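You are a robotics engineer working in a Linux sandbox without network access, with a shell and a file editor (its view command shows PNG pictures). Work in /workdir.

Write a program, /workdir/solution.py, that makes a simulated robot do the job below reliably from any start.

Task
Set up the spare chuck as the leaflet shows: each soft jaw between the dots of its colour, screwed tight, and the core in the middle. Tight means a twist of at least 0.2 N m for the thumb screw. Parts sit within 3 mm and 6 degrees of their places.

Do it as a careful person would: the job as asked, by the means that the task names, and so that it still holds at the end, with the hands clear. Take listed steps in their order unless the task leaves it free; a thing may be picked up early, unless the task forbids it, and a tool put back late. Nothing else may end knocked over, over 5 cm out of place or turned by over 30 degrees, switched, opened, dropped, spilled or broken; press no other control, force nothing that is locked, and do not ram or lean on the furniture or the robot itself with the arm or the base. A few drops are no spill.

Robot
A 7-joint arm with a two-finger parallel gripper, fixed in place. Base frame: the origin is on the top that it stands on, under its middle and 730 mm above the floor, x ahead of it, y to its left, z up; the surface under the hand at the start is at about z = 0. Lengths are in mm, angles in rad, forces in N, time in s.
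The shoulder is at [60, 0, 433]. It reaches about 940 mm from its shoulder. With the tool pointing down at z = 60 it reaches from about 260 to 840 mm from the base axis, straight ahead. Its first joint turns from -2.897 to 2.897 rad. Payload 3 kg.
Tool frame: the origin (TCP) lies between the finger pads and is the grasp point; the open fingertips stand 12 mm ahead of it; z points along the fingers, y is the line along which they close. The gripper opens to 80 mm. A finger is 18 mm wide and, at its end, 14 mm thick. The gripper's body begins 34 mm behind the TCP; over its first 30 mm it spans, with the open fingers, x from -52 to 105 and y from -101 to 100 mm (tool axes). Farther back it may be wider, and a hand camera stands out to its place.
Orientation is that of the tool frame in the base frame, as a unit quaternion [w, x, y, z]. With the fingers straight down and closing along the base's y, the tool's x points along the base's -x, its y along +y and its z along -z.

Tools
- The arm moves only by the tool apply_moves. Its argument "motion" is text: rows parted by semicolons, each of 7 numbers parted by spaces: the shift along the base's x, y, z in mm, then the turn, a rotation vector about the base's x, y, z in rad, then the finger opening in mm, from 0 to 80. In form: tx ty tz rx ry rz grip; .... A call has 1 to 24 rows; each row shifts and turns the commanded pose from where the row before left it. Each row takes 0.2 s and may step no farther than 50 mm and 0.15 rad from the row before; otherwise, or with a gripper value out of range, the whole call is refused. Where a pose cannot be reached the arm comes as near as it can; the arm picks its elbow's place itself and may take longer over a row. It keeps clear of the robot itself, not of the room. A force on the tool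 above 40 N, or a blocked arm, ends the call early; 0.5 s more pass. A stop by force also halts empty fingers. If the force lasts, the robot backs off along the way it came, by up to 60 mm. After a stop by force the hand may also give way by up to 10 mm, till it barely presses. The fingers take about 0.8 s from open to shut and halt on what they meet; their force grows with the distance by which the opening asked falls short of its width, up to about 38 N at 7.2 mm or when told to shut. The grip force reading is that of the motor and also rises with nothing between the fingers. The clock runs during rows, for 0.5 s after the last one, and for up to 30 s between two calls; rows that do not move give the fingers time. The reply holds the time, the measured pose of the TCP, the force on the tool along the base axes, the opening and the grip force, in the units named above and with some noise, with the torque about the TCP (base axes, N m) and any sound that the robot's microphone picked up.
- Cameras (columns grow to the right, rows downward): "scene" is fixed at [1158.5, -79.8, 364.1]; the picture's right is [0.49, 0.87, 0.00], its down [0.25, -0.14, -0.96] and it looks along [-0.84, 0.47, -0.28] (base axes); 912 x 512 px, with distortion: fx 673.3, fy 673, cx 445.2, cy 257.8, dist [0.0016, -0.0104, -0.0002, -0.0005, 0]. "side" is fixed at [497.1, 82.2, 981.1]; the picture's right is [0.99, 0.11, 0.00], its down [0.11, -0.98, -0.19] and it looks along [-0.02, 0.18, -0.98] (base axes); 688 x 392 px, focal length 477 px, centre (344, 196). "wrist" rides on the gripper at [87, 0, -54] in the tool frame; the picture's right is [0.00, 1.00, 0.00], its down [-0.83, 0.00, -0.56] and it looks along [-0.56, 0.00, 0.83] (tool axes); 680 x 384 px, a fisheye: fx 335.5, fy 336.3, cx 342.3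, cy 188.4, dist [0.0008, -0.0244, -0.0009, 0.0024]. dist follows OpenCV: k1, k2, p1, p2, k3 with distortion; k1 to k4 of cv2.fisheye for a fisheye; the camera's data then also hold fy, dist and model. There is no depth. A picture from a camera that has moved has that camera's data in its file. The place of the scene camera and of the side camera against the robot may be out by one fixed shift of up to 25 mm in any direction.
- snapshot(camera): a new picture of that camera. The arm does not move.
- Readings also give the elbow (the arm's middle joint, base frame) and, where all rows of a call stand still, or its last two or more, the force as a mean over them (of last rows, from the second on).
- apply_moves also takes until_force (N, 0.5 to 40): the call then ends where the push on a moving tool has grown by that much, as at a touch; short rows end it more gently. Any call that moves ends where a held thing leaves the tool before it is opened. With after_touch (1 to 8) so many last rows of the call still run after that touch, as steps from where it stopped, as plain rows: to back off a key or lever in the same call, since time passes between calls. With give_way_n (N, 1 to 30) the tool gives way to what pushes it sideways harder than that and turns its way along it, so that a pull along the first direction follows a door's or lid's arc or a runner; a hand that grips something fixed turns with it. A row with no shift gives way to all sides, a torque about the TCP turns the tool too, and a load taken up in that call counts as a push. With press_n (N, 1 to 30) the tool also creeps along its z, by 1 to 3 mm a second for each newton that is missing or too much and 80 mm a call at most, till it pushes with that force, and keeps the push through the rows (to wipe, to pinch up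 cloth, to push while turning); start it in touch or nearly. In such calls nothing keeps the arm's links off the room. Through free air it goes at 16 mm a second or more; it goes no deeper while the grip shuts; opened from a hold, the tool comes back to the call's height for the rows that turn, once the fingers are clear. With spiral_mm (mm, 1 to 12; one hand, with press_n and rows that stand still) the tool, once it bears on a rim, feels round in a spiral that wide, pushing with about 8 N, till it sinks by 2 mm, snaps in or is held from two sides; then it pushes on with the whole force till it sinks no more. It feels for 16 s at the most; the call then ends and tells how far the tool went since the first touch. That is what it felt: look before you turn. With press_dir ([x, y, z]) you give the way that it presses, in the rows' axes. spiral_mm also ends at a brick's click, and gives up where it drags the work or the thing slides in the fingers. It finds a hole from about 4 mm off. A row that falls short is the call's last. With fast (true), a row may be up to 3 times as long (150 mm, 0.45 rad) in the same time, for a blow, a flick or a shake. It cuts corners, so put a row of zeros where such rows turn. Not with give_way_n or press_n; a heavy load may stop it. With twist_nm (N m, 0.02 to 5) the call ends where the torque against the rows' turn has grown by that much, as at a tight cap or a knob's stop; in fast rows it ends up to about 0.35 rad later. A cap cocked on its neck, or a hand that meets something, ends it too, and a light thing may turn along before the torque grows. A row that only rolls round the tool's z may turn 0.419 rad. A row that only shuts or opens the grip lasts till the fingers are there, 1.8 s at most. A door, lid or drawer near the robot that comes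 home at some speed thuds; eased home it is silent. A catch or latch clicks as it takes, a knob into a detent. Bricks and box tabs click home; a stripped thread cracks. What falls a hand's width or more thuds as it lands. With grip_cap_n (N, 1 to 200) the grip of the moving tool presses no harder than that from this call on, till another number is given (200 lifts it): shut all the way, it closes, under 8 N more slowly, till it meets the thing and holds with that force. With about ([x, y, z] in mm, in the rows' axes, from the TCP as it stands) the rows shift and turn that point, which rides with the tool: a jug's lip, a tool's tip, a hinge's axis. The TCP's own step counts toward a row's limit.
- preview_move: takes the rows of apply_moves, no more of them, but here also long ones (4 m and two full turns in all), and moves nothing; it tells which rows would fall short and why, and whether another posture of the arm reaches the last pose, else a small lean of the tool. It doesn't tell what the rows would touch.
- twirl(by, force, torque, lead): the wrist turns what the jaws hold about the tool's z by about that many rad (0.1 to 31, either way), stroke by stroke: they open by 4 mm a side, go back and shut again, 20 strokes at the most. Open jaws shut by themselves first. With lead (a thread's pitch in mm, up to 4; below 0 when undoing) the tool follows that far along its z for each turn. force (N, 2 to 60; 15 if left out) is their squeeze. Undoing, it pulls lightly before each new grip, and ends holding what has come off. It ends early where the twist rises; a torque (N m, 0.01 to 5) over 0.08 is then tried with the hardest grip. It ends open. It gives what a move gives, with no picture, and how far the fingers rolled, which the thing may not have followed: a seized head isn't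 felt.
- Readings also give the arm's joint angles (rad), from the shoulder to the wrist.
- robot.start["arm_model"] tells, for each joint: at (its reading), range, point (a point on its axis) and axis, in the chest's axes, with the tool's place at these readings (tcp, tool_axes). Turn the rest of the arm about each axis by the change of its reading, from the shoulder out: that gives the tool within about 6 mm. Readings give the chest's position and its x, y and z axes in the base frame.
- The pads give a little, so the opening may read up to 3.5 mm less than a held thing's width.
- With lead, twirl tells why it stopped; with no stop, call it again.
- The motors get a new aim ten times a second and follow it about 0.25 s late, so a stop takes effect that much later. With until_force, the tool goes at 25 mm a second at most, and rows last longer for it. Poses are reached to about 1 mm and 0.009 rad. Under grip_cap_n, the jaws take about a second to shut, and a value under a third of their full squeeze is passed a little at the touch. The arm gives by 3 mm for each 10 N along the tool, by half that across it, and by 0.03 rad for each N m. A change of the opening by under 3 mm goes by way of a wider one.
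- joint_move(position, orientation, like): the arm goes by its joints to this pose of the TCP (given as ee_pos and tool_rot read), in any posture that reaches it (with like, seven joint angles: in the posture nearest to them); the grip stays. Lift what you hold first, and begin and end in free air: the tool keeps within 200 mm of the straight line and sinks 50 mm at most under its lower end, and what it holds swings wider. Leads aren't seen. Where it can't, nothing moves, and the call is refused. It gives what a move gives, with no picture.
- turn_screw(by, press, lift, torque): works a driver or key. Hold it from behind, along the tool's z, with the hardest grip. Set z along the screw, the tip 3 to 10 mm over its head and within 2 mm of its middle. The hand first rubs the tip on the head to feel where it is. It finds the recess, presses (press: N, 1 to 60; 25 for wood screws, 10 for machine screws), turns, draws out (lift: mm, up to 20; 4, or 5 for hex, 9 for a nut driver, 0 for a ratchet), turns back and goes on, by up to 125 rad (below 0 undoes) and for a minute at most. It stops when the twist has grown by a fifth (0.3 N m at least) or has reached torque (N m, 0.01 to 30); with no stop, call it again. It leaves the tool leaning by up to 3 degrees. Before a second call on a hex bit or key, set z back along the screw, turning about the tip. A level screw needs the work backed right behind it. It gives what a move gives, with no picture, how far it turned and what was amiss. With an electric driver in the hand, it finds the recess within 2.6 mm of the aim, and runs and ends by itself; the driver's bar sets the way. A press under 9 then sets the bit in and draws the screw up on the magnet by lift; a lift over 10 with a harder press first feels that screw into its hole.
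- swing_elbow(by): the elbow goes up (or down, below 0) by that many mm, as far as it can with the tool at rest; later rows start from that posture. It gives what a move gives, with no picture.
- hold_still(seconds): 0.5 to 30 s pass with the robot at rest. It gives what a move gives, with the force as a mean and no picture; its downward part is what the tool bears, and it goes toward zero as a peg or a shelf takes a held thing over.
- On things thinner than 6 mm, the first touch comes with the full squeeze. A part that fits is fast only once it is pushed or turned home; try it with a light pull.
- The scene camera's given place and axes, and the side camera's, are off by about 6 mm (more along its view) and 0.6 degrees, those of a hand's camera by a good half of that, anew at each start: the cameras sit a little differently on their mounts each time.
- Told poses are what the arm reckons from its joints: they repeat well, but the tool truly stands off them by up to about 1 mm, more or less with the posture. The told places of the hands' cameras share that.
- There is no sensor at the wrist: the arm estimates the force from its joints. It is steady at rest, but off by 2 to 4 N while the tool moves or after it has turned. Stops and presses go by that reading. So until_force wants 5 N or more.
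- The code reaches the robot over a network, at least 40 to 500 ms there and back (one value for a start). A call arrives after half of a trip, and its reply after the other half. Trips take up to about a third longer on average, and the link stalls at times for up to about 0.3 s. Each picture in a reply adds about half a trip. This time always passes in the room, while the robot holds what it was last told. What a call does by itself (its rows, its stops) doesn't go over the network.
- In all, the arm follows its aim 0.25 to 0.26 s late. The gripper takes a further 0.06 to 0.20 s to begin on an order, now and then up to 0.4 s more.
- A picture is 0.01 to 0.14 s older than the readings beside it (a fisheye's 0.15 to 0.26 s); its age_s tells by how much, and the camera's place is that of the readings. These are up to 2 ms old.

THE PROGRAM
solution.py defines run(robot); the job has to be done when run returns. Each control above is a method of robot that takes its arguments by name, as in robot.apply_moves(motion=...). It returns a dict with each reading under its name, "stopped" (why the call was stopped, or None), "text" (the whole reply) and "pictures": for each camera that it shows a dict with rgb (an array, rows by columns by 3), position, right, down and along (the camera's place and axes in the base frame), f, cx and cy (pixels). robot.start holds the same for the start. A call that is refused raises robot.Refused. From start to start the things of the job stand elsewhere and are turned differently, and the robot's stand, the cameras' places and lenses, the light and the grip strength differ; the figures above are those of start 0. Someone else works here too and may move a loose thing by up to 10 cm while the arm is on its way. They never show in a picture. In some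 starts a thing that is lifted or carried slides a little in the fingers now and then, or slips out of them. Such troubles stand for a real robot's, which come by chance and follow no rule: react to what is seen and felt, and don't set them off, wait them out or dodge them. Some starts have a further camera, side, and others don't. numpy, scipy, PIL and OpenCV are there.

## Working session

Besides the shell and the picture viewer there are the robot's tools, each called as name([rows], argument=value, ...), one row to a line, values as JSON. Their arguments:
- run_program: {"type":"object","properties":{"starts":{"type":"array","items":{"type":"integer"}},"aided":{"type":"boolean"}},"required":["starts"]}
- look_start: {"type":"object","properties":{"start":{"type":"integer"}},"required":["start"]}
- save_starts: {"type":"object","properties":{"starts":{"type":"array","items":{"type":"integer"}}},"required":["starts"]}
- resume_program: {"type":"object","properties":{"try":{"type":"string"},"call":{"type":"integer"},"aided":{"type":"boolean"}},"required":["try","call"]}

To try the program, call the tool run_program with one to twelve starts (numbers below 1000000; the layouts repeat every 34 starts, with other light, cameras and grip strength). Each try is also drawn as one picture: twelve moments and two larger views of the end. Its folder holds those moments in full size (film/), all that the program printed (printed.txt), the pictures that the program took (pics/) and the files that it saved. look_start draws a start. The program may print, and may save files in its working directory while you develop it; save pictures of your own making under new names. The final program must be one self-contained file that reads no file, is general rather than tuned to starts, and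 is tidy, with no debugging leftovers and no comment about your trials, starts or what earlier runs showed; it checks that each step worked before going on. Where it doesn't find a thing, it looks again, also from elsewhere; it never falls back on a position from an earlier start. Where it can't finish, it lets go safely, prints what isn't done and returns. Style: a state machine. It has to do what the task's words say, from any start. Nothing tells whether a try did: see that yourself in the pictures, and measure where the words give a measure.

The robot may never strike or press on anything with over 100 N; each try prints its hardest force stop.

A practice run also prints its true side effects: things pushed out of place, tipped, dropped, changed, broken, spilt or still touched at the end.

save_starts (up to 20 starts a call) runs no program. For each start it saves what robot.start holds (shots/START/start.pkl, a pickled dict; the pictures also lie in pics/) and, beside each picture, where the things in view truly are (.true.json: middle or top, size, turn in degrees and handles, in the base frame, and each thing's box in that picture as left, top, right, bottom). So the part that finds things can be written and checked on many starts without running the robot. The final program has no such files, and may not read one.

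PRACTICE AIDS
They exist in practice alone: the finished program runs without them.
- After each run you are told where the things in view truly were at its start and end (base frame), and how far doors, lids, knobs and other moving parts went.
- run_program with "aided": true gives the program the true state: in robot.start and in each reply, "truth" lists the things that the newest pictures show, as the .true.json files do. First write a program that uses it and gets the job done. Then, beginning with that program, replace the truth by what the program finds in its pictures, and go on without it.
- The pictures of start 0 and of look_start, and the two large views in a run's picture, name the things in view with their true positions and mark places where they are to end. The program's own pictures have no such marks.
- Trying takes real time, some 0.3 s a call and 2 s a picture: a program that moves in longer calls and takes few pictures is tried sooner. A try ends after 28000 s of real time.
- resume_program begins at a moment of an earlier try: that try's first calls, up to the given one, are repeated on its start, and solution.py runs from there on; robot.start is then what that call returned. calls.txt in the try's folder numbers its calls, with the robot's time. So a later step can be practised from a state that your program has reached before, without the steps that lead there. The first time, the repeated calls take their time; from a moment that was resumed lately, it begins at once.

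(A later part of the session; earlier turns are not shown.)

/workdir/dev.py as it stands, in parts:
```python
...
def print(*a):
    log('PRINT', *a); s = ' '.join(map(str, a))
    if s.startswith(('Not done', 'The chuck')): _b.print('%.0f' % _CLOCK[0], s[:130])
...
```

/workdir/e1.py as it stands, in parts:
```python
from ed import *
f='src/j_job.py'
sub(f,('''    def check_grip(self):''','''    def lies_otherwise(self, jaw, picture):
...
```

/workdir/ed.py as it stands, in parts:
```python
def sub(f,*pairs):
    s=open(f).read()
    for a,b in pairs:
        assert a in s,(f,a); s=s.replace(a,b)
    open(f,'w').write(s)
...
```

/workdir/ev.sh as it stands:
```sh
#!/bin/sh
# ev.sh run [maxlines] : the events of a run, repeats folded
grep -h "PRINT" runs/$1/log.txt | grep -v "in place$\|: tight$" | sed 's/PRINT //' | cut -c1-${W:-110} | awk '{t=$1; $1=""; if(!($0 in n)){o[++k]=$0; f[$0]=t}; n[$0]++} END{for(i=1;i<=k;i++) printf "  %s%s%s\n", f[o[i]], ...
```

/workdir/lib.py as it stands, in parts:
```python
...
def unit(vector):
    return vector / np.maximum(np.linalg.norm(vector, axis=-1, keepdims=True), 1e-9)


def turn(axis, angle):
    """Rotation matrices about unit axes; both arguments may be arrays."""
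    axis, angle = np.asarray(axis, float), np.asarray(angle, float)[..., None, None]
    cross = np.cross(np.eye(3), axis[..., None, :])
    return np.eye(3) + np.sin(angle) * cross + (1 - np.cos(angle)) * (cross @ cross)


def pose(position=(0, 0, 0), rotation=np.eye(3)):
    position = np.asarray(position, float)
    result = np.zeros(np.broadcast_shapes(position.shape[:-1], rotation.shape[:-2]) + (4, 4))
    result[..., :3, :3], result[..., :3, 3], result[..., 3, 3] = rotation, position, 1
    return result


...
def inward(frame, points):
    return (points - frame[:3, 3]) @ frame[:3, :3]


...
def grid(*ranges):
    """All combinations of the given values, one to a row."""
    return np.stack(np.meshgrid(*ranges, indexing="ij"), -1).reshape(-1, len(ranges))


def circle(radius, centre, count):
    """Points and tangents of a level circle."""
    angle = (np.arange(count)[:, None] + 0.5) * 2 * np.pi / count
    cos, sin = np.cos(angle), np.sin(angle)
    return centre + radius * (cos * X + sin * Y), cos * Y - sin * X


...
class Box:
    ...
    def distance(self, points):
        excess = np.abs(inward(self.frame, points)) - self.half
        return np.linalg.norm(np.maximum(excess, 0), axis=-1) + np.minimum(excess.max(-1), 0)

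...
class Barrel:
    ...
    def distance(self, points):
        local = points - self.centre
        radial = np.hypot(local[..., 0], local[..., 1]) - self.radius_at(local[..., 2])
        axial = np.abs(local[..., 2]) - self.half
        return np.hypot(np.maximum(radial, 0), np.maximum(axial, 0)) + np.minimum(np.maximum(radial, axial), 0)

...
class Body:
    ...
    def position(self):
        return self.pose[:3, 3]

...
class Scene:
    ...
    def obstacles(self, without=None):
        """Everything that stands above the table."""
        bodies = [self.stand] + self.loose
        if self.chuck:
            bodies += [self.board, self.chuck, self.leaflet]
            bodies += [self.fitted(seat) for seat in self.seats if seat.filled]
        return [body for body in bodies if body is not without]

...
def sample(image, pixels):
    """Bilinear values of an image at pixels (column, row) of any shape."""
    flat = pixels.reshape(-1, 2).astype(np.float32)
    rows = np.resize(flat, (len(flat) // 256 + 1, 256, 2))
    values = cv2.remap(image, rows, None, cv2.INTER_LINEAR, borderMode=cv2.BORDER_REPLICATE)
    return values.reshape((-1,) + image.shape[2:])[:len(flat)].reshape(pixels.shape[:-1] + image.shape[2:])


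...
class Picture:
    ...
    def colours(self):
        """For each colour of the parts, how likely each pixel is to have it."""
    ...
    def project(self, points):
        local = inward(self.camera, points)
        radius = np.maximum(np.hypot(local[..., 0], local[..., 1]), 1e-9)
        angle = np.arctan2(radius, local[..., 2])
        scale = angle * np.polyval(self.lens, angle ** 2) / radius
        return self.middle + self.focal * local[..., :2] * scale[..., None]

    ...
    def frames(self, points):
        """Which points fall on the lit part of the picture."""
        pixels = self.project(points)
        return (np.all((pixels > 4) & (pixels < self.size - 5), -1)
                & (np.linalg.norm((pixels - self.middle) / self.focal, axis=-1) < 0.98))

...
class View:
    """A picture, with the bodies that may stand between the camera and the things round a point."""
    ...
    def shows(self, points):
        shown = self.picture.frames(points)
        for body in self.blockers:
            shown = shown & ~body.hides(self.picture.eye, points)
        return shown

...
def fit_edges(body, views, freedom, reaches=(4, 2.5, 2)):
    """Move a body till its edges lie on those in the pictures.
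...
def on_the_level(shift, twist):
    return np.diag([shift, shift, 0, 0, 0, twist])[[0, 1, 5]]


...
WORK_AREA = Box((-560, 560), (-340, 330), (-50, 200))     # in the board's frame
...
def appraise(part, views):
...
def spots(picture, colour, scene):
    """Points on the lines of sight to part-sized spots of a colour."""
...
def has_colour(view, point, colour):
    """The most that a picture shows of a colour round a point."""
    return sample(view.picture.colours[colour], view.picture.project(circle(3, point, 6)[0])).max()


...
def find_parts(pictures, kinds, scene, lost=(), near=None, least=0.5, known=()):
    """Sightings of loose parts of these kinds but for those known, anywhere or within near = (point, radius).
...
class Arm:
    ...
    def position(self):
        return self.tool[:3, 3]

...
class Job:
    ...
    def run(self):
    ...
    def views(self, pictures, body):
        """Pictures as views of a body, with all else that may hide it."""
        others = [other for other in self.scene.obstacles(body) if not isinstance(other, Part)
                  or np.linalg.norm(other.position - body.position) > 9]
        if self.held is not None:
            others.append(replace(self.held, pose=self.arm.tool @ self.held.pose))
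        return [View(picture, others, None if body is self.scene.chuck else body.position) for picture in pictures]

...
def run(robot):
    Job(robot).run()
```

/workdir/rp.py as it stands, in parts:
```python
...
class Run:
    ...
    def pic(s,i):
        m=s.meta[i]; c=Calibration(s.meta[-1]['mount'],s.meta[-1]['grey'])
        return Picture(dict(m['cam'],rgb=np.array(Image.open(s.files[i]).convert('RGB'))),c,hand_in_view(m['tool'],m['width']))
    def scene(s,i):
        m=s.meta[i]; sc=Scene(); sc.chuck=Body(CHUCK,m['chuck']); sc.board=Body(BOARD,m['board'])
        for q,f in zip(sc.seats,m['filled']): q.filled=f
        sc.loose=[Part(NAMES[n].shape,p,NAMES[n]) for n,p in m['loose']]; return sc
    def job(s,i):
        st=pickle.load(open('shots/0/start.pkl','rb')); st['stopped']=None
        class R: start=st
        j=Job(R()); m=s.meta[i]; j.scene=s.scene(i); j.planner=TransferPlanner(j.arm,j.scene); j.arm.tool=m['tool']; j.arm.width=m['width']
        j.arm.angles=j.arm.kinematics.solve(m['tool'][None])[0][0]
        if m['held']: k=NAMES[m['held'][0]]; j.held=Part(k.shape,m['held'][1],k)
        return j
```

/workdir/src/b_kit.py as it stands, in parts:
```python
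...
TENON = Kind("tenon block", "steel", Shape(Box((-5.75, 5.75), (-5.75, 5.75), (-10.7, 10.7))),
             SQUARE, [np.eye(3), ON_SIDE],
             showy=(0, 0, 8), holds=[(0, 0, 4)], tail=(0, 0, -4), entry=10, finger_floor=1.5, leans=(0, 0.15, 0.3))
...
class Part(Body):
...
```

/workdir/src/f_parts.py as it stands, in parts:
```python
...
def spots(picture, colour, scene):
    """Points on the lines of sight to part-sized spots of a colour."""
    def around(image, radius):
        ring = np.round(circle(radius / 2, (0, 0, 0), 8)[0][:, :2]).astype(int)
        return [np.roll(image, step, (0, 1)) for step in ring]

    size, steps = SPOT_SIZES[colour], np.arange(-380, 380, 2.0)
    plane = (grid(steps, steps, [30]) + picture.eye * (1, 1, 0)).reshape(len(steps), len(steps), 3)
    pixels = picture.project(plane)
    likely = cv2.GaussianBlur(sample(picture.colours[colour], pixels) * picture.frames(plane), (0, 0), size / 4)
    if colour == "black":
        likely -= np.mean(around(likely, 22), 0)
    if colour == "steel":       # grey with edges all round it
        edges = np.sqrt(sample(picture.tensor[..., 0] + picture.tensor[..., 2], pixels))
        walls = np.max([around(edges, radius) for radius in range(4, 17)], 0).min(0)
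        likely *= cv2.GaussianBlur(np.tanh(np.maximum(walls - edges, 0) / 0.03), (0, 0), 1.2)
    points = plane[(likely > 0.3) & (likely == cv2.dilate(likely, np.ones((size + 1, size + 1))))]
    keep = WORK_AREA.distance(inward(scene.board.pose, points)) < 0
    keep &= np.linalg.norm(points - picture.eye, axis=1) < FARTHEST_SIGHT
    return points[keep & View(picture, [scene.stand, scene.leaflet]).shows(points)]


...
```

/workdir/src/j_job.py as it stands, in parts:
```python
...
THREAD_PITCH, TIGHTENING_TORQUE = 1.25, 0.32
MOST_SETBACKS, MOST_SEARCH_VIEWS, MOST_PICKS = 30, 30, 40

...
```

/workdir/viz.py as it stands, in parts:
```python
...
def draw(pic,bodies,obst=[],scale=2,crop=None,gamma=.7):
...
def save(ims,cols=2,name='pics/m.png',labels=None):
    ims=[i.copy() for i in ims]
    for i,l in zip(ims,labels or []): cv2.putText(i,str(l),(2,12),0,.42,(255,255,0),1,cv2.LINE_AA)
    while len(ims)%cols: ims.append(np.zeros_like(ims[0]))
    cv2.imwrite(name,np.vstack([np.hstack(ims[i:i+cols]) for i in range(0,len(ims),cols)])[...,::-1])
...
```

run_program(starts=[41,59,34,35,36,37,38,39,40,43,45,46], aided=true)

```text
start 41: the program ran to its end; ended at 1205 s after 528 calls; force stops 0; side effects: none; picture: runs/022_start41/film.png
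truly, at the start (base frame, mm): depth stop middle [599.0, 367.0, 28.0], turned 121.0 degrees; tenon block middle [365.0, 226.0, 19.0], turned 175.0 degrees; red soft jaw middle [234.0, 363.0, 20.0], turned 139.0 degrees; tenon block middle [405.0, 426.0, 19.0], turned 44.0 degrees; yellow soft jaw middle [102.0, 355.0, 20.0], turned -170.0 degrees; tenon block middle [89.0, 247.0, 19.0], turned 40.0 degrees; blue soft jaw middle [320.0, 355.0, 20.0], turned -29.0 degrees; round mould core middle [754.0, 383.0, 35.0], turned -23.0 degrees; thumb screw middle [640.0, 250.0, 33.0], turned 0.0 degrees; thumb screw middle [705.0, 250.0, 33.0], turned 0.0 degrees; thumb screw middle [770.0, 250.0, 33.0], turned 0.0 degrees; spare chuck middle [470.0, 290.0, 35.0], turned 0.0 degrees; chuck kit board middle [470.0, 320.0, 21.0], turned 0.0 degrees; chuck leaflet middle [474.0, 595.0, 133.0], turned -1.0 degrees
truly, at the end (base frame, mm): depth stop middle [470.0, 289.0, 52.0], turned 75.0 degrees; tenon block middle [502.0, 271.0, 63.0], turned 150.0 degrees; red soft jaw middle [471.0, 339.0, 74.0], turned 90.0 degrees; tenon block middle [438.0, 271.0, 63.0], turned 120.0 degrees; yellow soft jaw middle [428.0, 266.0, 74.0], turned -150.0 degrees; tenon block middle [471.0, 326.0, 63.0], turned -1.0 degrees; blue soft jaw middle [512.0, 265.0, 74.0], turned -31.0 degrees; round mould core middle [470.0, 289.0, 98.0], turned -50.0 degrees; thumb screw middle [471.0, 351.0, 77.0], turned -54.0 degrees; thumb screw middle [523.0, 259.0, 77.0], turned -68.0 degrees; thumb screw middle [417.0, 259.0, 77.0], turned 72.0 degrees; spare chuck middle [470.0, 290.0, 35.0], turned 0.0 degrees; chuck kit board middle [470.0, 320.0, 21.0], turned 0.0 degrees; chuck leaflet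 middle [474.0, 595.0, 133.0], turned -1.0 degrees
1205 The chuck is set up.

start 59: the program ran to its end; ended at 1035 s after 412 calls; force stops 0; side effects: none; picture: runs/022_start59/film.png
truly, at the start (base frame, mm): depth stop middle [354.0, -174.0, 28.0], turned -107.0 degrees; tenon block middle [648.0, 0.0, 19.0], turned 31.0 degrees; red soft jaw middle [650.0, 163.0, 20.0], turned -152.0 degrees; tenon block middle [552.0, 167.0, 19.0], turned 80.0 degrees; yellow soft jaw middle [692.0, 199.0, 20.0], turned -45.0 degrees; tenon block middle [748.0, 237.0, 19.0], turned -4.0 degrees; blue soft jaw middle [583.0, 72.0, 20.0], turned 79.0 degrees; round mould core middle [304.0, -219.0, 35.0], turned -135.0 degrees; thumb screw middle [290.0, -64.0, 33.0], turned -135.0 degrees; thumb screw middle [244.0, -110.0, 33.0], turned -135.0 degrees; thumb screw middle [198.0, -156.0, 33.0], turned -135.0 degrees; spare chuck middle [438.0, 28.0, 35.0], turned -135.0 degrees
truly, at the end (base frame, mm): depth stop middle [438.0, 28.0, 52.0], turned -115.0 degrees; tenon block middle [402.0, 18.0, 63.0], turned 105.0 degrees; red soft jaw middle [473.0, -7.0, 74.0], turned -45.0 degrees; tenon block middle [448.0, 63.0, 63.0], turned 75.0 degrees; yellow soft jaw middle [452.0, 75.0, 74.0], turned 75.0 degrees; tenon block middle [465.0, 2.0, 63.0], turned -45.0 degrees; blue soft jaw middle [390.0, 15.0, 74.0], turned -165.0 degrees; round mould core middle [438.0, 28.0, 98.0], turned -30.0 degrees; thumb screw middle [454.0, 87.0, 77.0], turned -137.0 degrees; thumb screw middle [379.0, 12.0, 77.0], turned 144.0 degrees; thumb screw middle [481.0, -16.0, 77.0], turned 107.0 degrees; spare chuck middle [438.0, 28.0, 35.0], turned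 -135.0 degrees; chuck kit board middle [460.0, 7.0, 21.0], turned -135.0 degrees; chuck leaflet middle [652.0, -186.0, 133.0], turned -135.0 degrees
1035 The chuck is set up.

start 34: the program ran to its end; ended at 1610 s after 701 calls; force stops 0; side effects: none; picture: runs/022_start34/film.png
truly, at the start (base frame, mm): depth stop middle [714.0, 424.0, 28.0], turned 119.0 degrees; tenon block middle [434.0, 145.0, 11.0], turned -151.0 degrees; red soft jaw middle [222.0, 347.0, 20.0], turned -126.0 degrees; tenon block middle [105.0, 332.0, 19.0], turned -16.0 degrees; yellow soft jaw middle [170.0, 348.0, 20.0], turned 90.0 degrees; tenon block middle [294.0, 138.0, 6.0], turned -10.0 degrees; blue soft jaw middle [343.0, 366.0, 20.0], turned 67.0 degrees; round mould core middle [740.0, 370.0, 35.0], turned 0.0 degrees; thumb screw middle [640.0, 250.0, 33.0], turned 0.0 degrees; thumb screw middle [705.0, 250.0, 33.0], turned 0.0 degrees; thumb screw middle [770.0, 250.0, 33.0], turned 0.0 degrees; chuck leaflet middle [455.0, 592.0, 133.0], turned 0.0 degrees; spare chuck middle [470.0, 290.0, 35.0], turned 0.0 degrees
truly, at the end (base frame, mm): depth stop middle [470.0, 290.0, 52.0], turned -154.0 degrees; tenon block middle [438.0, 271.0, 63.0], turned -60.0 degrees; red soft jaw middle [470.0, 338.0, 74.0], turned 90.0 degrees; tenon block middle [470.0, 326.0, 63.0], turned 0.0 degrees; yellow soft jaw middle [428.0, 265.0, 74.0], turned -150.0 degrees; tenon block middle [502.0, 271.0, 63.0], turned 60.0 degrees; blue soft jaw middle [512.0, 264.0, 74.0], turned -30.0 degrees; round mould core middle [470.0, 290.0, 98.0], turned -102.0 degrees; thumb screw middle [523.0, 259.0, 77.0], turned -56.0 degrees; thumb screw middle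 [470.0, 351.0, 77.0], turned -56.0 degrees; thumb screw middle [417.0, 259.0, 77.0], turned 10.0 degrees; spare chuck middle [470.0, 290.0, 35.0], turned 0.0 degrees; chuck kit board middle [470.0, 320.0, 21.0], turned 0.0 degrees; chuck leaflet middle [455.0, 592.0, 133.0], turned 0.0 degrees
1610 The chuck is set up.

start 35: the program ran to its end; ended at 1162 s after 453 calls; force stops 1, the hardest at 40 N; side effects: none; picture: runs/022_start35/film.png
truly, at the start (base frame, mm): depth stop middle [426.0, 118.0, 28.0], turned 133.0 degrees; tenon block middle [414.0, 333.0, 19.0], turned 81.0 degrees; red soft jaw middle [348.0, 665.0, 20.0], turned 0.0 degrees; tenon block middle [297.0, 542.0, 19.0], turned -24.0 degrees; yellow soft jaw middle [348.0, 730.0, 20.0], turned 0.0 degrees; tenon block middle [380.0, 772.0, 19.0], turned 94.0 degrees; blue soft jaw middle [331.0, 601.0, 20.0], turned -147.0 degrees; round mould core middle [370.0, 160.0, 35.0], turned -90.0 degrees; thumb screw middle [250.0, 260.0, 33.0], turned -90.0 degrees; thumb screw middle [266.0, 193.0, 33.0], turned -81.0 degrees; thumb screw middle [250.0, 130.0, 33.0], turned -90.0 degrees; spare chuck middle [290.0, 430.0, 35.0], turned -90.0 degrees; chuck kit board middle [320.0, 430.0, 21.0], turned -90.0 degrees
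truly, at the end (base frame, mm): depth stop middle [290.0, 430.0, 52.0], turned -168.0 degrees; tenon block middle [327.0, 430.0, 63.0], turned 90.0 degrees; red soft jaw middle [339.0, 430.0, 74.0], turned 1.0 degrees; tenon block middle [271.0, 462.0, 63.0], turned -150.0 degrees; yellow soft jaw middle [264.0, 472.0, 74.0], turned 120.0 degrees; tenon block middle [272.0, 398.0, 63.0], turned -30.0 degrees; blue soft jaw middle [265.0, 387.0, 74.0], turned -121.0 degrees; round mould core middle [290.0, 430.0, 98.0], turned -15.0 degrees; thumb screw middle [351.0, 430.0, 77.0], turned -139.0 degrees; thumb screw middle [260.0, 377.0, 77.0], turned -25.0 degrees; thumb screw middle [259.0, 482.0, 77.0], turned 125.0 degrees; spare chuck middle [290.0, 430.0, 35.0], turned -90.0 degrees; chuck kit board middle [320.0, 430.0, 21.0], turned -90.0 degrees; chuck leaflet middle [592.0, 475.0, 133.0], turned -90.0 degrees
1162 The chuck is set up.

start 36: the program ran to its end; ended at 1186 s after 452 calls; force stops 1, the hardest at 40 N; side effects: none; picture: runs/022_start36/film.png
truly, at the start (base frame, mm): depth stop middle [274.0, -458.0, 28.0], turned -27.0 degrees; tenon block middle [729.0, -373.0, 19.0], turned 179.0 degrees; red soft jaw middle [615.0, -348.0, 20.0], turned -90.0 degrees; tenon block middle [666.0, -296.0, 19.0], turned -49.0 degrees; yellow soft jaw middle [680.0, -348.0, 20.0], turned -90.0 degrees; tenon block middle [714.0, -340.0, 19.0], turned 162.0 degrees; blue soft jaw middle [536.0, -333.0, 20.0], turned -57.0 degrees; round mould core middle [110.0, -370.0, 35.0], turned 180.0 degrees; thumb screw middle [210.0, -250.0, 33.0], turned -180.0 degrees; thumb screw middle [159.0, -267.0, 33.0], turned 81.0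 degrees; thumb screw middle [80.0, -250.0, 33.0], turned -180.0 degrees; chuck leaflet middle [380.0, -593.0, 133.0], turned 180.0 degrees; lens cloth middle [-162.0, -393.0, 20.0], its own corners [[-132.0, -483.0, 1.0], [-180.0, -399.0, 1.0], [-174.0, -257.0, 1.0], [-127.0, -382.0, 31.0]], 16% lying open; chuck kit board middle [380.0, -320.0, 21.0], turned 180.0 degrees; spare chuck middle [380.0, -290.0, 35.0], turned 180.0 degrees
truly, at the end (base frame, mm): depth stop middle [380.0, -290.0, 52.0], turned -25.0 degrees; tenon block middle [380.0, -327.0, 63.0], turned 180.0 degrees; red soft jaw middle [380.0, -339.0, 74.0], turned -91.0 degrees; tenon block middle [348.0, -272.0, 63.0], turned -30.0 degrees; yellow soft jaw middle [423.0, -266.0, 74.0], turned 29.0 degrees; tenon block middle [412.0, -272.0, 63.0], turned -150.0 degrees; blue soft jaw middle [337.0, -265.0, 74.0], turned 149.0 degrees; round mould core middle [381.0, -291.0, 98.0], turned -166.0 degrees; thumb screw middle [433.0, -260.0, 77.0], turned -22.0 degrees; thumb screw middle [327.0, -259.0, 77.0], turned 116.0 degrees; thumb screw middle [379.0, -351.0, 77.0], turned -164.0 degrees; spare chuck middle [379.0, -290.0, 35.0], turned 179.0 degrees; chuck kit board middle [380.0, -320.0, 21.0], turned 180.0 degrees; chuck leaflet middle [380.0, -593.0, 133.0], turned 180.0 degrees
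1186 The chuck is set up.

start 37: the program ran to its end; ended at 1063 s after 424 calls; force stops 0; side effects: none; picture: runs/022_start37/film.png
truly, at the start (base frame, mm): depth stop middle [602.0, 196.0, 28.0], turned -56.0 degrees; tenon block middle [198.0, 168.0, 19.0], turned -110.0 degrees; red soft jaw middle [235.0, 348.0, 20.0], turned 90.0 degrees; tenon block middle [241.0, 411.0, 19.0], turned 54.0 degrees; yellow soft jaw middle [125.0, 330.0, 20.0], turned -89.0 degrees; tenon block middle [345.0, 332.0, 19.0], turned 41.0 degrees; blue soft jaw middle [300.0, 348.0, 20.0], turned 90.0 degrees; round mould core middle [729.0, 359.0, 35.0], turned -125.0 degrees; thumb screw middle [640.0, 250.0, 33.0], turned 0.0 degrees; thumb screw middle [705.0, 250.0, 33.0], turned 0.0 degrees; thumb screw middle [770.0, 250.0, 33.0], turned 0.0 degrees; spare chuck middle [470.0, 290.0, 35.0], turned 0.0 degrees; chuck kit board middle [470.0, 320.0, 21.0], turned 0.0 degrees
truly, at the end (base frame, mm): depth stop middle [470.0, 290.0, 52.0], turned 32.0 degrees; tenon block middle [502.0, 271.0, 63.0], turned -120.0 degrees; red soft jaw middle [471.0, 339.0, 74.0], turned 90.0 degrees; tenon block middle [439.0, 271.0, 63.0], turned 30.0 degrees; yellow soft jaw middle [428.0, 265.0, 74.0], turned -150.0 degrees; tenon block middle [470.0, 326.0, 63.0], turned 180.0 degrees; blue soft jaw middle [513.0, 265.0, 74.0], turned -31.0 degrees; round mould core middle [471.0, 289.0, 98.0], turned 174.0 degrees; thumb screw middle [417.0, 259.0, 77.0], turned 10.0 degrees; thumb screw middle [523.0, 259.0, 77.0], turned -65.0 degrees; thumb screw middle [470.0, 350.0, 77.0], turned -55.0 degrees; spare chuck middle [470.0, 289.0, 35.0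], turned 0.0 degrees; chuck kit board middle [470.0, 320.0, 21.0], turned 0.0 degrees; chuck leaflet middle [470.0, 593.0, 133.0], turned 0.0 degrees
1063 The chuck is set up.

start 38: the program ran to its end; ended at 595 s after 319 calls; force stops 0; side effects: none; picture: runs/022_start38/film.png
truly, at the start (base frame, mm): depth stop middle [798.0, 389.0, 28.0], turned 108.0 degrees; tenon block middle [373.0, 354.0, 19.0], turned -65.0 degrees; red soft jaw middle [235.0, 348.0, 20.0], turned 90.0 degrees; tenon block middle [489.0, 416.0, 19.0], turned 53.0 degrees; yellow soft jaw middle [99.0, 332.0, 20.0], turned 143.0 degrees; tenon block middle [73.0, 227.0, 19.0], turned -169.0 degrees; blue soft jaw middle [295.0, 335.0, 20.0], turned 31.0 degrees; round mould core middle [740.0, 370.0, 35.0], turned 0.0 degrees; thumb screw middle [640.0, 250.0, 33.0], turned 0.0 degrees; thumb screw middle [705.0, 250.0, 33.0], turned 0.0 degrees; thumb screw middle [770.0, 250.0, 33.0], turned 0.0 degrees; spare chuck middle [470.0, 290.0, 35.0], turned 0.0 degrees; chuck kit board middle [470.0, 320.0, 21.0], turned 0.0 degrees
truly, at the end (base frame, mm): depth stop middle [470.0, 290.0, 52.0], turned -129.0 degrees; tenon block middle [438.0, 271.0, 63.0], turned 30.0 degrees; red soft jaw middle [235.0, 348.0, 20.0], turned 90.0 degrees; tenon block middle [502.0, 271.0, 63.0], turned 150.0 degrees; yellow soft jaw middle [99.0, 332.0, 20.0], turned 143.0 degrees; tenon block middle [73.0, 227.0, 19.0], turned -169.0 degrees; blue soft jaw middle [295.0, 335.0, 20.0], turned 31.0 degrees; round mould core middle [740.0, 370.0, 35.0], turned 0.0 degrees; thumb screw middle [640.0, 250.0, 33.0], turned 0.0 degrees; thumb screw middle [705.0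, 250.0, 33.0], turned 0.0 degrees; thumb screw middle [770.0, 250.0, 33.0], turned 0.0 degrees; spare chuck middle [470.0, 290.0, 35.0], turned 0.0 degrees; chuck kit board middle [470.0, 320.0, 21.0], turned 0.0 degrees; chuck leaflet middle [470.0, 593.0, 133.0], turned 0.0 degrees
595 Not done: tenon block at red, red soft jaw, yellow soft jaw, blue soft jaw, thumb screw at red, thumb screw at yellow, thumb screw

start 39: the program ran to its end; ended at 1145 s after 485 calls; force stops 0; side effects: none; picture: runs/022_start39/film.png
truly, at the start (base frame, mm): depth stop middle [337.0, 234.0, 28.0], turned -145.0 degrees; tenon block middle [364.0, 187.0, 19.0], turned -18.0 degrees; red soft jaw middle [255.0, 367.0, 20.0], turned -87.0 degrees; tenon block middle [359.0, 344.0, 19.0], turned 52.0 degrees; yellow soft jaw middle [102.0, 358.0, 20.0], turned 38.0 degrees; tenon block middle [225.0, 192.0, 19.0], turned -130.0 degrees; blue soft jaw middle [300.0, 348.0, 20.0], turned 90.0 degrees; round mould core middle [740.0, 370.0, 35.0], turned 0.0 degrees; thumb screw middle [640.0, 250.0, 33.0], turned 0.0 degrees; thumb screw middle [705.0, 250.0, 33.0], turned 0.0 degrees; thumb screw middle [770.0, 250.0, 33.0], turned 0.0 degrees; spare chuck middle [470.0, 290.0, 35.0], turned 0.0 degrees; chuck kit board middle [470.0, 320.0, 21.0], turned 0.0 degrees
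truly, at the end (base frame, mm): depth stop middle [470.0, 289.0, 52.0], turned -131.0 degrees; tenon block middle [438.0, 271.0, 63.0], turned -60.0 degrees; red soft jaw middle [471.0, 338.0, 74.0], turned 90.0 degrees; tenon block middle [502.0, 271.0, 63.0], turned 150.0 degrees; yellow soft jaw middle [428.0, 266.0, 74.0], turned -150.0 degrees; blue soft jaw middle [513.0, 266.0, 74.0], turned -31.0 degrees; round mould core middle [471.0, 290.0, 98.0], turned -104.0 degrees; thumb screw middle [417.0, 259.0, 77.0], turned -5.0 degrees; thumb screw middle [470.0, 350.0, 77.0], turned -66.0 degrees; thumb screw middle [523.0, 259.0, 77.0], turned -66.0 degrees; spare chuck middle [470.0, 289.0, 35.0], turned 0.0 degrees; chuck kit board middle [470.0, 320.0, 21.0], turned 0.0 degrees; chuck leaflet middle [470.0, 601.0, 133.0], turned 0.0 degrees
1145 The chuck is set up.

start 40: the program ran to its end; ended at 1271 s after 514 calls; force stops 0; side effects: none; picture: runs/022_start40/film.png
truly, at the start (base frame, mm): depth stop middle [593.0, 415.0, 28.0], turned -89.0 degrees; tenon block middle [218.0, 269.0, 19.0], turned 117.0 degrees; red soft jaw middle [215.0, 359.0, 20.0], turned 96.0 degrees; tenon block middle [263.0, 369.0, 19.0], turned -41.0 degrees; yellow soft jaw middle [89.0, 363.0, 20.0], turned -89.0 degrees; tenon block middle [435.0, 396.0, 19.0], turned -1.0 degrees; blue soft jaw middle [300.0, 348.0, 20.0], turned 90.0 degrees; round mould core middle [740.0, 370.0, 35.0], turned 0.0 degrees; thumb screw middle [640.0, 250.0, 33.0], turned 0.0 degrees; thumb screw middle [705.0, 250.0, 33.0], turned 0.0 degrees; thumb screw middle [770.0, 250.0, 33.0], turned 0.0 degrees; spare chuck middle [470.0, 290.0, 35.0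], turned 0.0 degrees; chuck kit board middle [470.0, 320.0, 21.0], turned 0.0 degrees
truly, at the end (base frame, mm): depth stop middle [470.0, 289.0, 52.0], turned -97.0 degrees; tenon block middle [470.0, 326.0, 63.0], turned 0.0 degrees; red soft jaw middle [470.0, 338.0, 74.0], turned 90.0 degrees; tenon block middle [502.0, 271.0, 63.0], turned -30.0 degrees; yellow soft jaw middle [428.0, 265.0, 74.0], turned -150.0 degrees; tenon block middle [438.0, 271.0, 63.0], turned 120.0 degrees; blue soft jaw middle [513.0, 265.0, 74.0], turned -30.0 degrees; round mould core middle [470.0, 289.0, 98.0], turned -91.0 degrees; thumb screw middle [470.0, 350.0, 77.0], turned -70.0 degrees; thumb screw middle [523.0, 259.0, 77.0], turned -66.0 degrees; thumb screw middle [417.0, 259.0, 77.0], turned -9.0 degrees; spare chuck middle [470.0, 289.0, 35.0], turned 0.0 degrees; chuck kit board middle [470.0, 320.0, 21.0], turned 0.0 degrees; chuck leaflet middle [470.0, 593.0, 133.0], turned 0.0 degrees
1271 The chuck is set up.

start 43: the program ran to its end; ended at 1057 s after 444 calls; force stops 0; side effects: none; picture: runs/022_start43/film.png
truly, at the start (base frame, mm): depth stop middle [560.0, 446.0, 28.0], turned -178.0 degrees; tenon block middle [229.0, 139.0, 6.0], turned 139.0 degrees; red soft jaw middle [235.0, 348.0, 20.0], turned 90.0 degrees; tenon block middle [303.0, 444.0, 19.0], turned -64.0 degrees; yellow soft jaw middle [76.0, 360.0, 20.0], turned -91.0 degrees; tenon block middle [273.0, 263.0, 19.0], turned 115.0 degrees; blue soft jaw middle [318.0, 336.0, 20.0], turned -39.0 degrees; round mould core middle [740.0, 370.0, 35.0], turned 0.0 degrees; thumb screw middle [640.0, 250.0, 33.0], turned 0.0 degrees; thumb screw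 middle [705.0, 250.0, 33.0], turned 0.0 degrees; thumb screw middle [770.0, 250.0, 33.0], turned 0.0 degrees; spare chuck middle [470.0, 290.0, 35.0], turned 0.0 degrees; chuck kit board middle [470.0, 320.0, 21.0], turned 0.0 degrees
truly, at the end (base frame, mm): depth stop middle [470.0, 290.0, 52.0], turned -179.0 degrees; tenon block middle [471.0, 327.0, 63.0], turned 90.0 degrees; red soft jaw middle [471.0, 339.0, 74.0], turned 90.0 degrees; tenon block middle [502.0, 272.0, 63.0], turned -30.0 degrees; yellow soft jaw middle [428.0, 264.0, 74.0], turned -150.0 degrees; tenon block middle [438.0, 271.0, 63.0], turned 120.0 degrees; blue soft jaw middle [513.0, 266.0, 74.0], turned -29.0 degrees; round mould core middle [470.0, 291.0, 98.0], turned -88.0 degrees; thumb screw middle [417.0, 259.0, 77.0], turned 57.0 degrees; thumb screw middle [470.0, 351.0, 77.0], turned -65.0 degrees; thumb screw middle [523.0, 259.0, 77.0], turned -72.0 degrees; spare chuck middle [470.0, 290.0, 35.0], turned 0.0 degrees; chuck kit board middle [470.0, 320.0, 21.0], turned 0.0 degrees; chuck leaflet middle [470.0, 593.0, 133.0], turned 0.0 degrees
1057 The chuck is set up.

start 45: the program ran to its end; ended at 1157 s after 446 calls; force stops 0; side effects: none; picture: runs/022_start45/film.png
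truly, at the start (base frame, mm): depth stop middle [602.0, 192.0, 28.0], turned 114.0 degrees; tenon block middle [113.0, 289.0, 19.0], turned 156.0 degrees; red soft jaw middle [235.0, 348.0, 20.0], turned 90.0 degrees; tenon block middle [413.0, 185.0, 19.0], turned -82.0 degrees; yellow soft jaw middle [79.0, 350.0, 20.0], turned 30.0 degrees; tenon block middle [323.0, 272.0, 19.0], turned 26.0 degrees; blue soft jaw middle [293.0, 339.0, 20.0], turned -8.0 degrees; round mould core middle [746.0, 357.0, 35.0], turned -55.0 degrees; thumb screw middle [640.0, 250.0, 33.0], turned 0.0 degrees; thumb screw middle [705.0, 250.0, 33.0], turned 0.0 degrees; thumb screw middle [765.0, 231.0, 33.0], turned -101.0 degrees; spare chuck middle [470.0, 290.0, 35.0], turned 0.0 degrees; chuck kit board middle [470.0, 320.0, 21.0], turned 0.0 degrees; chuck leaflet middle [470.0, 593.0, 133.0], turned 0.0 degrees
truly, at the end (base frame, mm): depth stop middle [470.0, 289.0, 52.0], turned 111.0 degrees; tenon block middle [502.0, 271.0, 63.0], turned 60.0 degrees; red soft jaw middle [470.0, 338.0, 74.0], turned 88.0 degrees; yellow soft jaw middle [427.0, 265.0, 74.0], turned -150.0 degrees; tenon block middle [438.0, 271.0, 63.0], turned 29.0 degrees; blue soft jaw middle [513.0, 265.0, 74.0], turned -31.0 degrees; round mould core middle [469.0, 290.0, 98.0], turned -145.0 degrees; thumb screw middle [470.0, 350.0, 77.0], turned -68.0 degrees; thumb screw middle [417.0, 259.0, 77.0], turned -4.0 degrees; thumb screw middle [523.0, 259.0, 77.0], turned -59.0 degrees; spare chuck middle [470.0, 289.0, 35.0], turned 0.0 degrees; chuck kit board middle [470.0, 320.0, 21.0], turned 0.0 degrees; chuck leaflet middle [470.0, 593.0, 133.0], turned 0.0 degrees
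1157 The chuck is set up.

start 46: the program ran to its end; ended at 1104 s after 446 calls; force stops 0; side effects: none; picture: runs/022_start46/film.png
truly, at the start (base frame, mm): depth stop middle [628.0, 375.0, 28.0], turned 145.0 degrees; tenon block middle [237.0, 198.0, 19.0], turned 7.0 degrees; red soft jaw middle [285.0, 298.0, 20.0], turned 90.0 degrees; tenon block middle [283.0, 413.0, 19.0], turned -83.0 degrees; yellow soft jaw middle [159.0, 304.0, 20.0], turned 7.0 degrees; tenon block middle [276.0, 92.0, 11.0], turned -103.0 degrees; blue soft jaw middle [363.0, 297.0, 20.0], turned -156.0 degrees; round mould core middle [805.0, 314.0, 35.0], turned -70.0 degrees; thumb screw middle [690.0, 200.0, 33.0], turned 0.0 degrees; thumb screw middle [755.0, 200.0, 33.0], turned 0.0 degrees; thumb screw middle [820.0, 200.0, 33.0], turned 0.0 degrees; chuck leaflet middle [520.0, 543.0, 133.0], turned 0.0 degrees
truly, at the end (base frame, mm): depth stop middle [520.0, 240.0, 52.0], turned 175.0 degrees; tenon block middle [552.0, 221.0, 63.0], turned -30.0 degrees; red soft jaw middle [520.0, 289.0, 74.0], turned 90.0 degrees; tenon block middle [520.0, 277.0, 63.0], turned -90.0 degrees; yellow soft jaw middle [477.0, 216.0, 74.0], turned -150.0 degrees; tenon block middle [488.0, 221.0, 63.0], turned 30.0 degrees; blue soft jaw middle [563.0, 215.0, 74.0], turned -30.0 degrees; round mould core middle [520.0, 241.0, 98.0], turned -174.0 degrees; thumb screw middle [520.0, 301.0, 77.0], turned -67.0 degrees; thumb screw middle [573.0, 209.0, 77.0], turned -67.0 degrees; thumb screw middle [467.0, 209.0, 77.0], turned -18.0 degrees; spare chuck middle [520.0, 240.0, 35.0], turned 0.0 degrees; chuck kit board middle [520.0, 270.0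, 21.0], turned 0.0 degrees; chuck leaflet middle [520.0, 543.0, 133.0], turned 0.0 degrees
1104 The chuck is set up.
```

```bash
cd /workdir; for s in 41 59 34 35 36 37 38 39 40 43 45 46; do echo "== $s"; W=130 ./ev.sh 022_start$s 9; done; grep -h "limit at 40" runs/022_start3[56]/log.txt | cut -c1-220; ls runs | tail -3
```

```text
== 41
  303 insert: a move was stopped: the held thing left the tool; the commanded pose is now the measured one x2
  687 insert: the thumb screw at red does not go in
  1205 The chuck is set up.
== 59
  1035 The chuck is set up.
== 34
  123 the tenon block has slid in the fingers
  332 insert: the blue soft jaw does not go in x9
  387 insert: the blue soft jaw did not go in x3
  655 insert: a move was stopped: the held thing left the tool; the commanded pose is now the measured one
  762 pick: the fingers are 0 mm apart, not on the blue soft jaw
  1341 insert: the thumb screw at yellow does not go in
  1610 The chuck is set up.
== 35
  1162 The chuck is set up.
== 36
  1186 The chuck is set up.
== 37
  1063 The chuck is set up.
== 38
  592 search: no tenon block is to be found
  595 Not done: tenon block at red, red soft jaw, yellow soft jaw, blue soft jaw, thumb screw at red, thumb screw at yellow, thumb s
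== 39
  108 pick: the fingers are 0 mm apart, not on the tenon block
  1145 The chuck is set up.
== 40
  77 insert: a move was stopped: the held thing left the tool; the commanded pose is now the measured one x2
  1271 The chuck is set up.
== 43
  1057 The chuck is set up.
== 45
  1157 The chuck is set up.
== 46
  135 pick: the fingers are 0 mm apart, not on the tenon block
  1104 The chuck is set up.
354     apply_moves {'until_force': 6} [260.2 378.3 112.8] F [ 1.7  0.7 -0.3] Tz -0.27 w 24.3   stopped in row 14: the force on the tool passed its limit at 40 N (the readings are from after the stop); the 
930     apply_moves {'until_force': 20} [  79.4 -249.7   53.8] F [-0.2  0.8  1.3] Tz -0.09 w 25.6   stopped in row 2: the force on the tool passed its limit at 40 N (the readings are from after the stop); the c
022_start45
022_start46
022_start59
```

```bash
cd /workdir && export OMP_NUM_THREADS=1 OPENBLAS_NUM_THREADS=1 && cat > t33.py <<'EOF'
from rp import *
r=Run('022_start38'); P=np.array([73,227,27.]); ims=[]; lab=[]
print(len(r.meta))
for i in range(6,len(r.meta)):
    m=r.meta[i]; p=r.pic(i)
    j=r.job(i)
    if p.frames(P) and np.linalg.norm(p.eye-P)<400 and View(p,j.scene.obstacles()).shows(P):
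        S=find_parts([p],[TENON],j.scene,[],(P,40),least=.1,known=j.scene.loose)
        part=Part(TENON.shape,pose((73,227,18.7),turn(Z,np.radians(-169))),TENON)
        v=j.views([p],part); part=fit_edges(part,v,on_the_level(2,.05))
        print(i,m['tag'],round(np.linalg.norm(p.eye-P)),[(s.part.position.round(),round(float(s.quality),2)) for s in S],'true q %.2f'%appraise(part,v).quality,'steel %.2f'%has_colour(v[0],P+2*Z,'steel'),'grey %.2f'%has_colour(v[0],P+2*Z,'grey'),'spots',[round(float(np.linalg.norm(np.cross(P-p.eye,unit(s-p.eye))))) for s in spots(p,'steel',j.scene) if np.linalg.norm(s-P)<40])
        ims.append(draw(p,[],scale=3,crop=(p.project(P),45))); lab.append(i)
save(ims[:18],6,labels=lab)
EOF
timeout 500 python t33.py | cut -c1-230
```

```text
85
9 survey 335 [] true q 0.27 steel 0.98 grey 1.00 spots []
10 survey 329 [] true q 0.49 steel 1.00 grey 1.00 spots []
23 search 218 [] true q 0.80 steel 0.99 grey 0.99 spots []
24 search 339 [] true q 0.52 steel 0.99 grey 0.99 spots []
65 search 238 [] true q 0.62 steel 1.00 grey 1.00 spots []
67 search 189 [(array([ 73., 227.,  19.]), 0.75)] true q 0.64 steel 1.00 grey 1.00 spots [7]
```

View /workdir/pics/m.png

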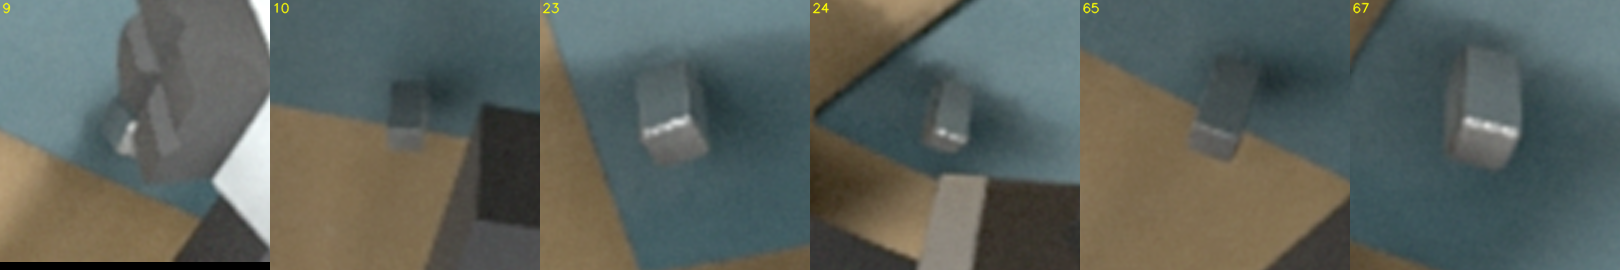

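```bash
cd /workdir && export OMP_NUM_THREADS=1 OPENBLAS_NUM_THREADS=1 && cat > t35.py <<'EOF'
"""steel spot recall: every picture x every true loose tenon in view"""
from rp import *
import lib,sys
from multiprocessing import Pool
def cues(picture,scene):
    def around(image, radius):
        ring = np.round(circle(radius / 2, (0, 0, 0), 8)[0][:, :2]).astype(int)
        return [np.roll(image, step, (0, 1)) for step in ring]
    size, steps = 6, np.arange(-380, 380, 2.0)
    plane = (grid(steps, steps, [30]) + picture.eye * (1, 1, 0)).reshape(len(steps), len(steps), 3)
    pixels = picture.project(plane); fr=picture.frames(plane)
    likely = cv2.GaussianBlur(sample(picture.colours['steel'], pixels) * fr, (0, 0), size / 4)
    edges = np.sqrt(sample(picture.tensor[..., 0] + picture.tensor[..., 2], pixels))
    walls = np.max([around(edges, radius) for radius in range(4, 17)], 0).min(0)
    old=likely*cv2.GaussianBlur(np.tanh(np.maximum(walls - edges, 0) / 0.03), (0, 0), 1.2)
    grey=cv2.GaussianBlur(sample(picture.colours['grey'], pixels), (0, 0), size / 4)
    out={'old':old}
    for R in (18,24):
        ring=np.sort(around(grey,R),0)
        out[f'm{R}']=np.maximum(old,likely-ring[-2]); out[f'x{R}']=np.maximum(old,likely-ring[-1])
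    res={}
    for k,l in out.items():
        pts=plane[(l>.3)&(l==cv2.dilate(l,np.ones((7,7))))]
        keep=WORK_AREA.distance(inward(scene.board.pose,pts))<0; keep&=np.linalg.norm(pts-picture.eye,axis=1)<450
        res[k]=pts[keep&View(picture,[scene.stand,scene.leaflet]).shows(pts)]
    return res
def one(run):
    r=Run(run); rows=[]
    idx=[i for i,m in enumerate(r.meta) if m['tag'] in('survey','search') and m.get('truth')][:14]+([23,24,65,67] if run.endswith('22_start38') else [])
    for i in idx:
        p=r.pic(i); sc=r.scene(i); res=cues(p,sc); hits={k:[] for k in res}
        for t in r.meta[i]['truth']:
            if t['name']=='tenon block' and t['centre'][2]<30:
                P=np.array(t['centre'])+(8 if t['tilt']<30 else 4)*Z
                if np.linalg.norm(P-p.eye)<330 and View(p,[o for o in sc.obstacles() if not(isinstance(o,Part) and o.kind is TENON)]).shows(circle(10,P,6)[0]).all():
                    for k,s in res.items(): hits[k].append(bool(len(s)) and np.linalg.norm(np.cross(P-p.eye,unit(s-p.eye)),axis=1).min()<9)
        rows.append({k:(sum(hits[k]),len(hits[k]),len(res[k])) for k in res})
    return rows
if __name__=='__main__':
    R=sorted(f for p in sys.argv[1:] for f in glob.glob(f'runs/{p}_*'))
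    rows=sum(Pool(2).map(one,R,1),[])
    for k in rows[0]: a=np.sum([r[k] for r in rows],0); print(k,'hit',a[0],'of',a[1],'spots/pic %.1f'%(a[2]/len(rows)))
EOF
timeout 560 python t35.py 021 022; sed -n '/snap 64/,/snap 70/p' runs/022_start38/log.txt | grep -v "joint_move\|apply" | head
```

```text
old hit 154 of 159 spots/pic 14.0
m18 hit 159 of 159 spots/pic 19.1
x18 hit 159 of 159 spots/pic 17.7
m24 hit 159 of 159 spots/pic 21.5
x24 hit 159 of 159 spots/pic 20.5
468     snap 64
474     snap 65
479     snap 66
484     snap 67
492     snap 68
502     snap 69
508     snap 70
```

```bash
cd /workdir && python - <<'EOF'
from ed import *
sub('src/f_parts.py',
('''    likely = cv2.GaussianBlur(sample(picture.colours[colour], pixels) * picture.frames(plane), (0, 0), size / 4)
''','''    likely = cv2.GaussianBlur(sample(picture.colours[colour], pixels) * picture.frames(plane), (0, 0), size / 4)
'''),
('''    if colour == "steel":       # grey with edges all round it''','''    if colour == "steel":       # grey with edges, or with other colours, all round it
        grey = cv2.GaussianBlur(sample(picture.colours["grey"], pixels), (0, 0), size / 4)'''),
('''        likely *= cv2.GaussianBlur(np.tanh(np.maximum(walls - edges, 0) / 0.03), (0, 0), 1.2)
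''','''        walled = cv2.GaussianBlur(np.tanh(np.maximum(walls - edges, 0) / 0.03), (0, 0), 1.2)
        likely = np.maximum(likely * walled, likely - np.max(around(grey, 18), 0))
'''))
sub('src/j_job.py',("MOST_SETBACKS, MOST_SEARCH_VIEWS, MOST_PICKS = 30, 30, 40","MOST_SETBACKS, MOST_SEARCH_VIEWS, MOST_PICKS = 30, 50, 40"))
EOF
grep -n "plan blue\|PRINT\|TRUE in hand blue\|in hand" runs/022_start34/log.txt | sed -n '1,75p' | cut -c1-170 | grep -A60 "plan blue" | head -48
```

```text
244:290   plan blue soft jaw [343.48 365.98  19.75] up 1.00 pitch 0 place 0 blue soft jaw rise 0 open 36 $0.9 cpu 0.1
260:309     TRUE in hand blue soft jaw [-1.43  0.13  3.3 ] tilt 0
262:309   in hand [-2.27  0.    3.36] -> [-2.48  0.09  3.05] turn [0.   0.01 0.  ]
269:332 PRINT insert: the blue soft jaw does not go in
273:336     TRUE in hand blue soft jaw [-1.79 -0.48  2.99] tilt 0
275:336   in hand [-2.48  0.09  3.05] -> [-2.57  0.04  2.96] turn [0.01 0.01 0.  ]
282:359 PRINT insert: the blue soft jaw does not go in
286:362     TRUE in hand blue soft jaw [-1.51 -0.62  3.4 ] tilt 0
288:362   in hand [-2.57  0.04  2.96] -> [-2.45  0.2   3.18] turn [ 0.01 -0.02 -0.  ]
295:385 PRINT insert: the blue soft jaw does not go in
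298:387 PRINT insert: the blue soft jaw did not go in
304:392     TRUE in hand blue soft jaw [-2.13 -0.4   3.3 ] tilt 0
305:392   in hand [-2.45  0.2   3.18] -> [-2.63  0.39  2.84] turn [ 0. -0.  0.]
318:406   plan blue soft jaw [295.09 359.09  19.75] up 1.00 pitch 0 place 0 blue soft jaw rise 0 open 36 $0.7 cpu 0.2
334:425     TRUE in hand blue soft jaw [1.36 0.15 2.3 ] tilt 1
336:425   in hand [1.5  0.   3.27] -> [1.31 0.28 2.66] turn [-0.   -0.22  0.  ]
343:449 PRINT insert: the blue soft jaw does not go in
347:452     TRUE in hand blue soft jaw [ 1.11 -0.07  2.1 ] tilt 0
349:452   in hand [1.31 0.28 2.66] -> [1.14 0.18 2.51] turn [-0.   -0.29 -0.  ]
354:474 PRINT insert: the blue soft jaw does not go in
358:477     TRUE in hand blue soft jaw [1.07 0.29 2.01] tilt 0
360:477   in hand [1.14 0.18 2.51] -> [1.03 0.09 2.55] turn [ 0.   -0.23  0.  ]
365:495 PRINT insert: the blue soft jaw does not go in
368:497 PRINT insert: the blue soft jaw did not go in
374:502     TRUE in hand blue soft jaw [0.93 0.39 2.2 ] tilt 1
375:502   in hand [1.03 0.09 2.55] -> [0.78 0.45 2.27] turn [-0.   -0.05  0.  ]
388:516   plan blue soft jaw [295.74 359.29  19.75] up 1.00 pitch 0 place 0 blue soft jaw rise 0 open 36 $1.4 cpu 2.5
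403:536     TRUE in hand blue soft jaw [-1.53 -0.04  3.2 ] tilt 0
405:536   in hand [-1.62  0.    3.25] -> [-1.98  0.43  2.63] turn [0.   0.17 0.  ]
411:558 PRINT insert: the blue soft jaw does not go in
415:562     TRUE in hand blue soft jaw [-1.7   0.07  2.2 ] tilt 0
417:562   in hand [-1.98  0.43  2.63] -> [-2.16  0.14  2.41] turn [-0.   -0.06 -0.  ]
422:584 PRINT insert: the blue soft jaw does not go in
426:587     TRUE in hand blue soft jaw [-1.94 -0.16  2.7 ] tilt 0
428:587   in hand [-2.16  0.14  2.41] -> [-2.35 -0.1   2.5 ] turn [-0.   -0.08 -0.  ]
435:610 PRINT insert: the blue soft jaw does not go in
438:612 PRINT insert: the blue soft jaw did not go in
444:618     TRUE in hand blue soft jaw [-1.78  0.49  2.1 ] tilt 0
445:618   in hand [-2.35 -0.1   2.5 ] -> [-2.28 -0.16  2.85] turn [ 0.01 -0.12  0.  ]
458:632   plan blue soft jaw [295.95 358.24  19.75] up 1.00 pitch 20 place 20 blue soft jaw rise 0 open 36 $1.9 cpu 5.6
474:655 PRINT insert: a move was stopped: the held thing left the tool; the commanded pose is now the measured one
529:723     TRUE in hand tenon block [ 0.88  0.71 17.33] tilt 0
531:723   in hand [ 0.29  0.   17.06] -> [ 1.08 -0.   17.84] turn [ 0.  -0.2 -0. ]
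544:740 PRINT tenon block at blue: in place
555:751   plan blue soft jaw [304.16 371.7   19.75] up 1.00 pitch 0 place 0 blue soft jaw rise 0 open 36 $0.6 cpu 0.1
564:762 PRINT pick: the fingers are 0 mm apart, not on the blue soft jaw
591:788   plan blue soft jaw [316.97 291.73  19.75] up 1.00 pitch 10 place 10 blue soft jaw rise 0 open 36 $2.6 cpu 5.2
606:810     TRUE in hand blue soft jaw [13.35 -0.22  7.02] tilt 0
```

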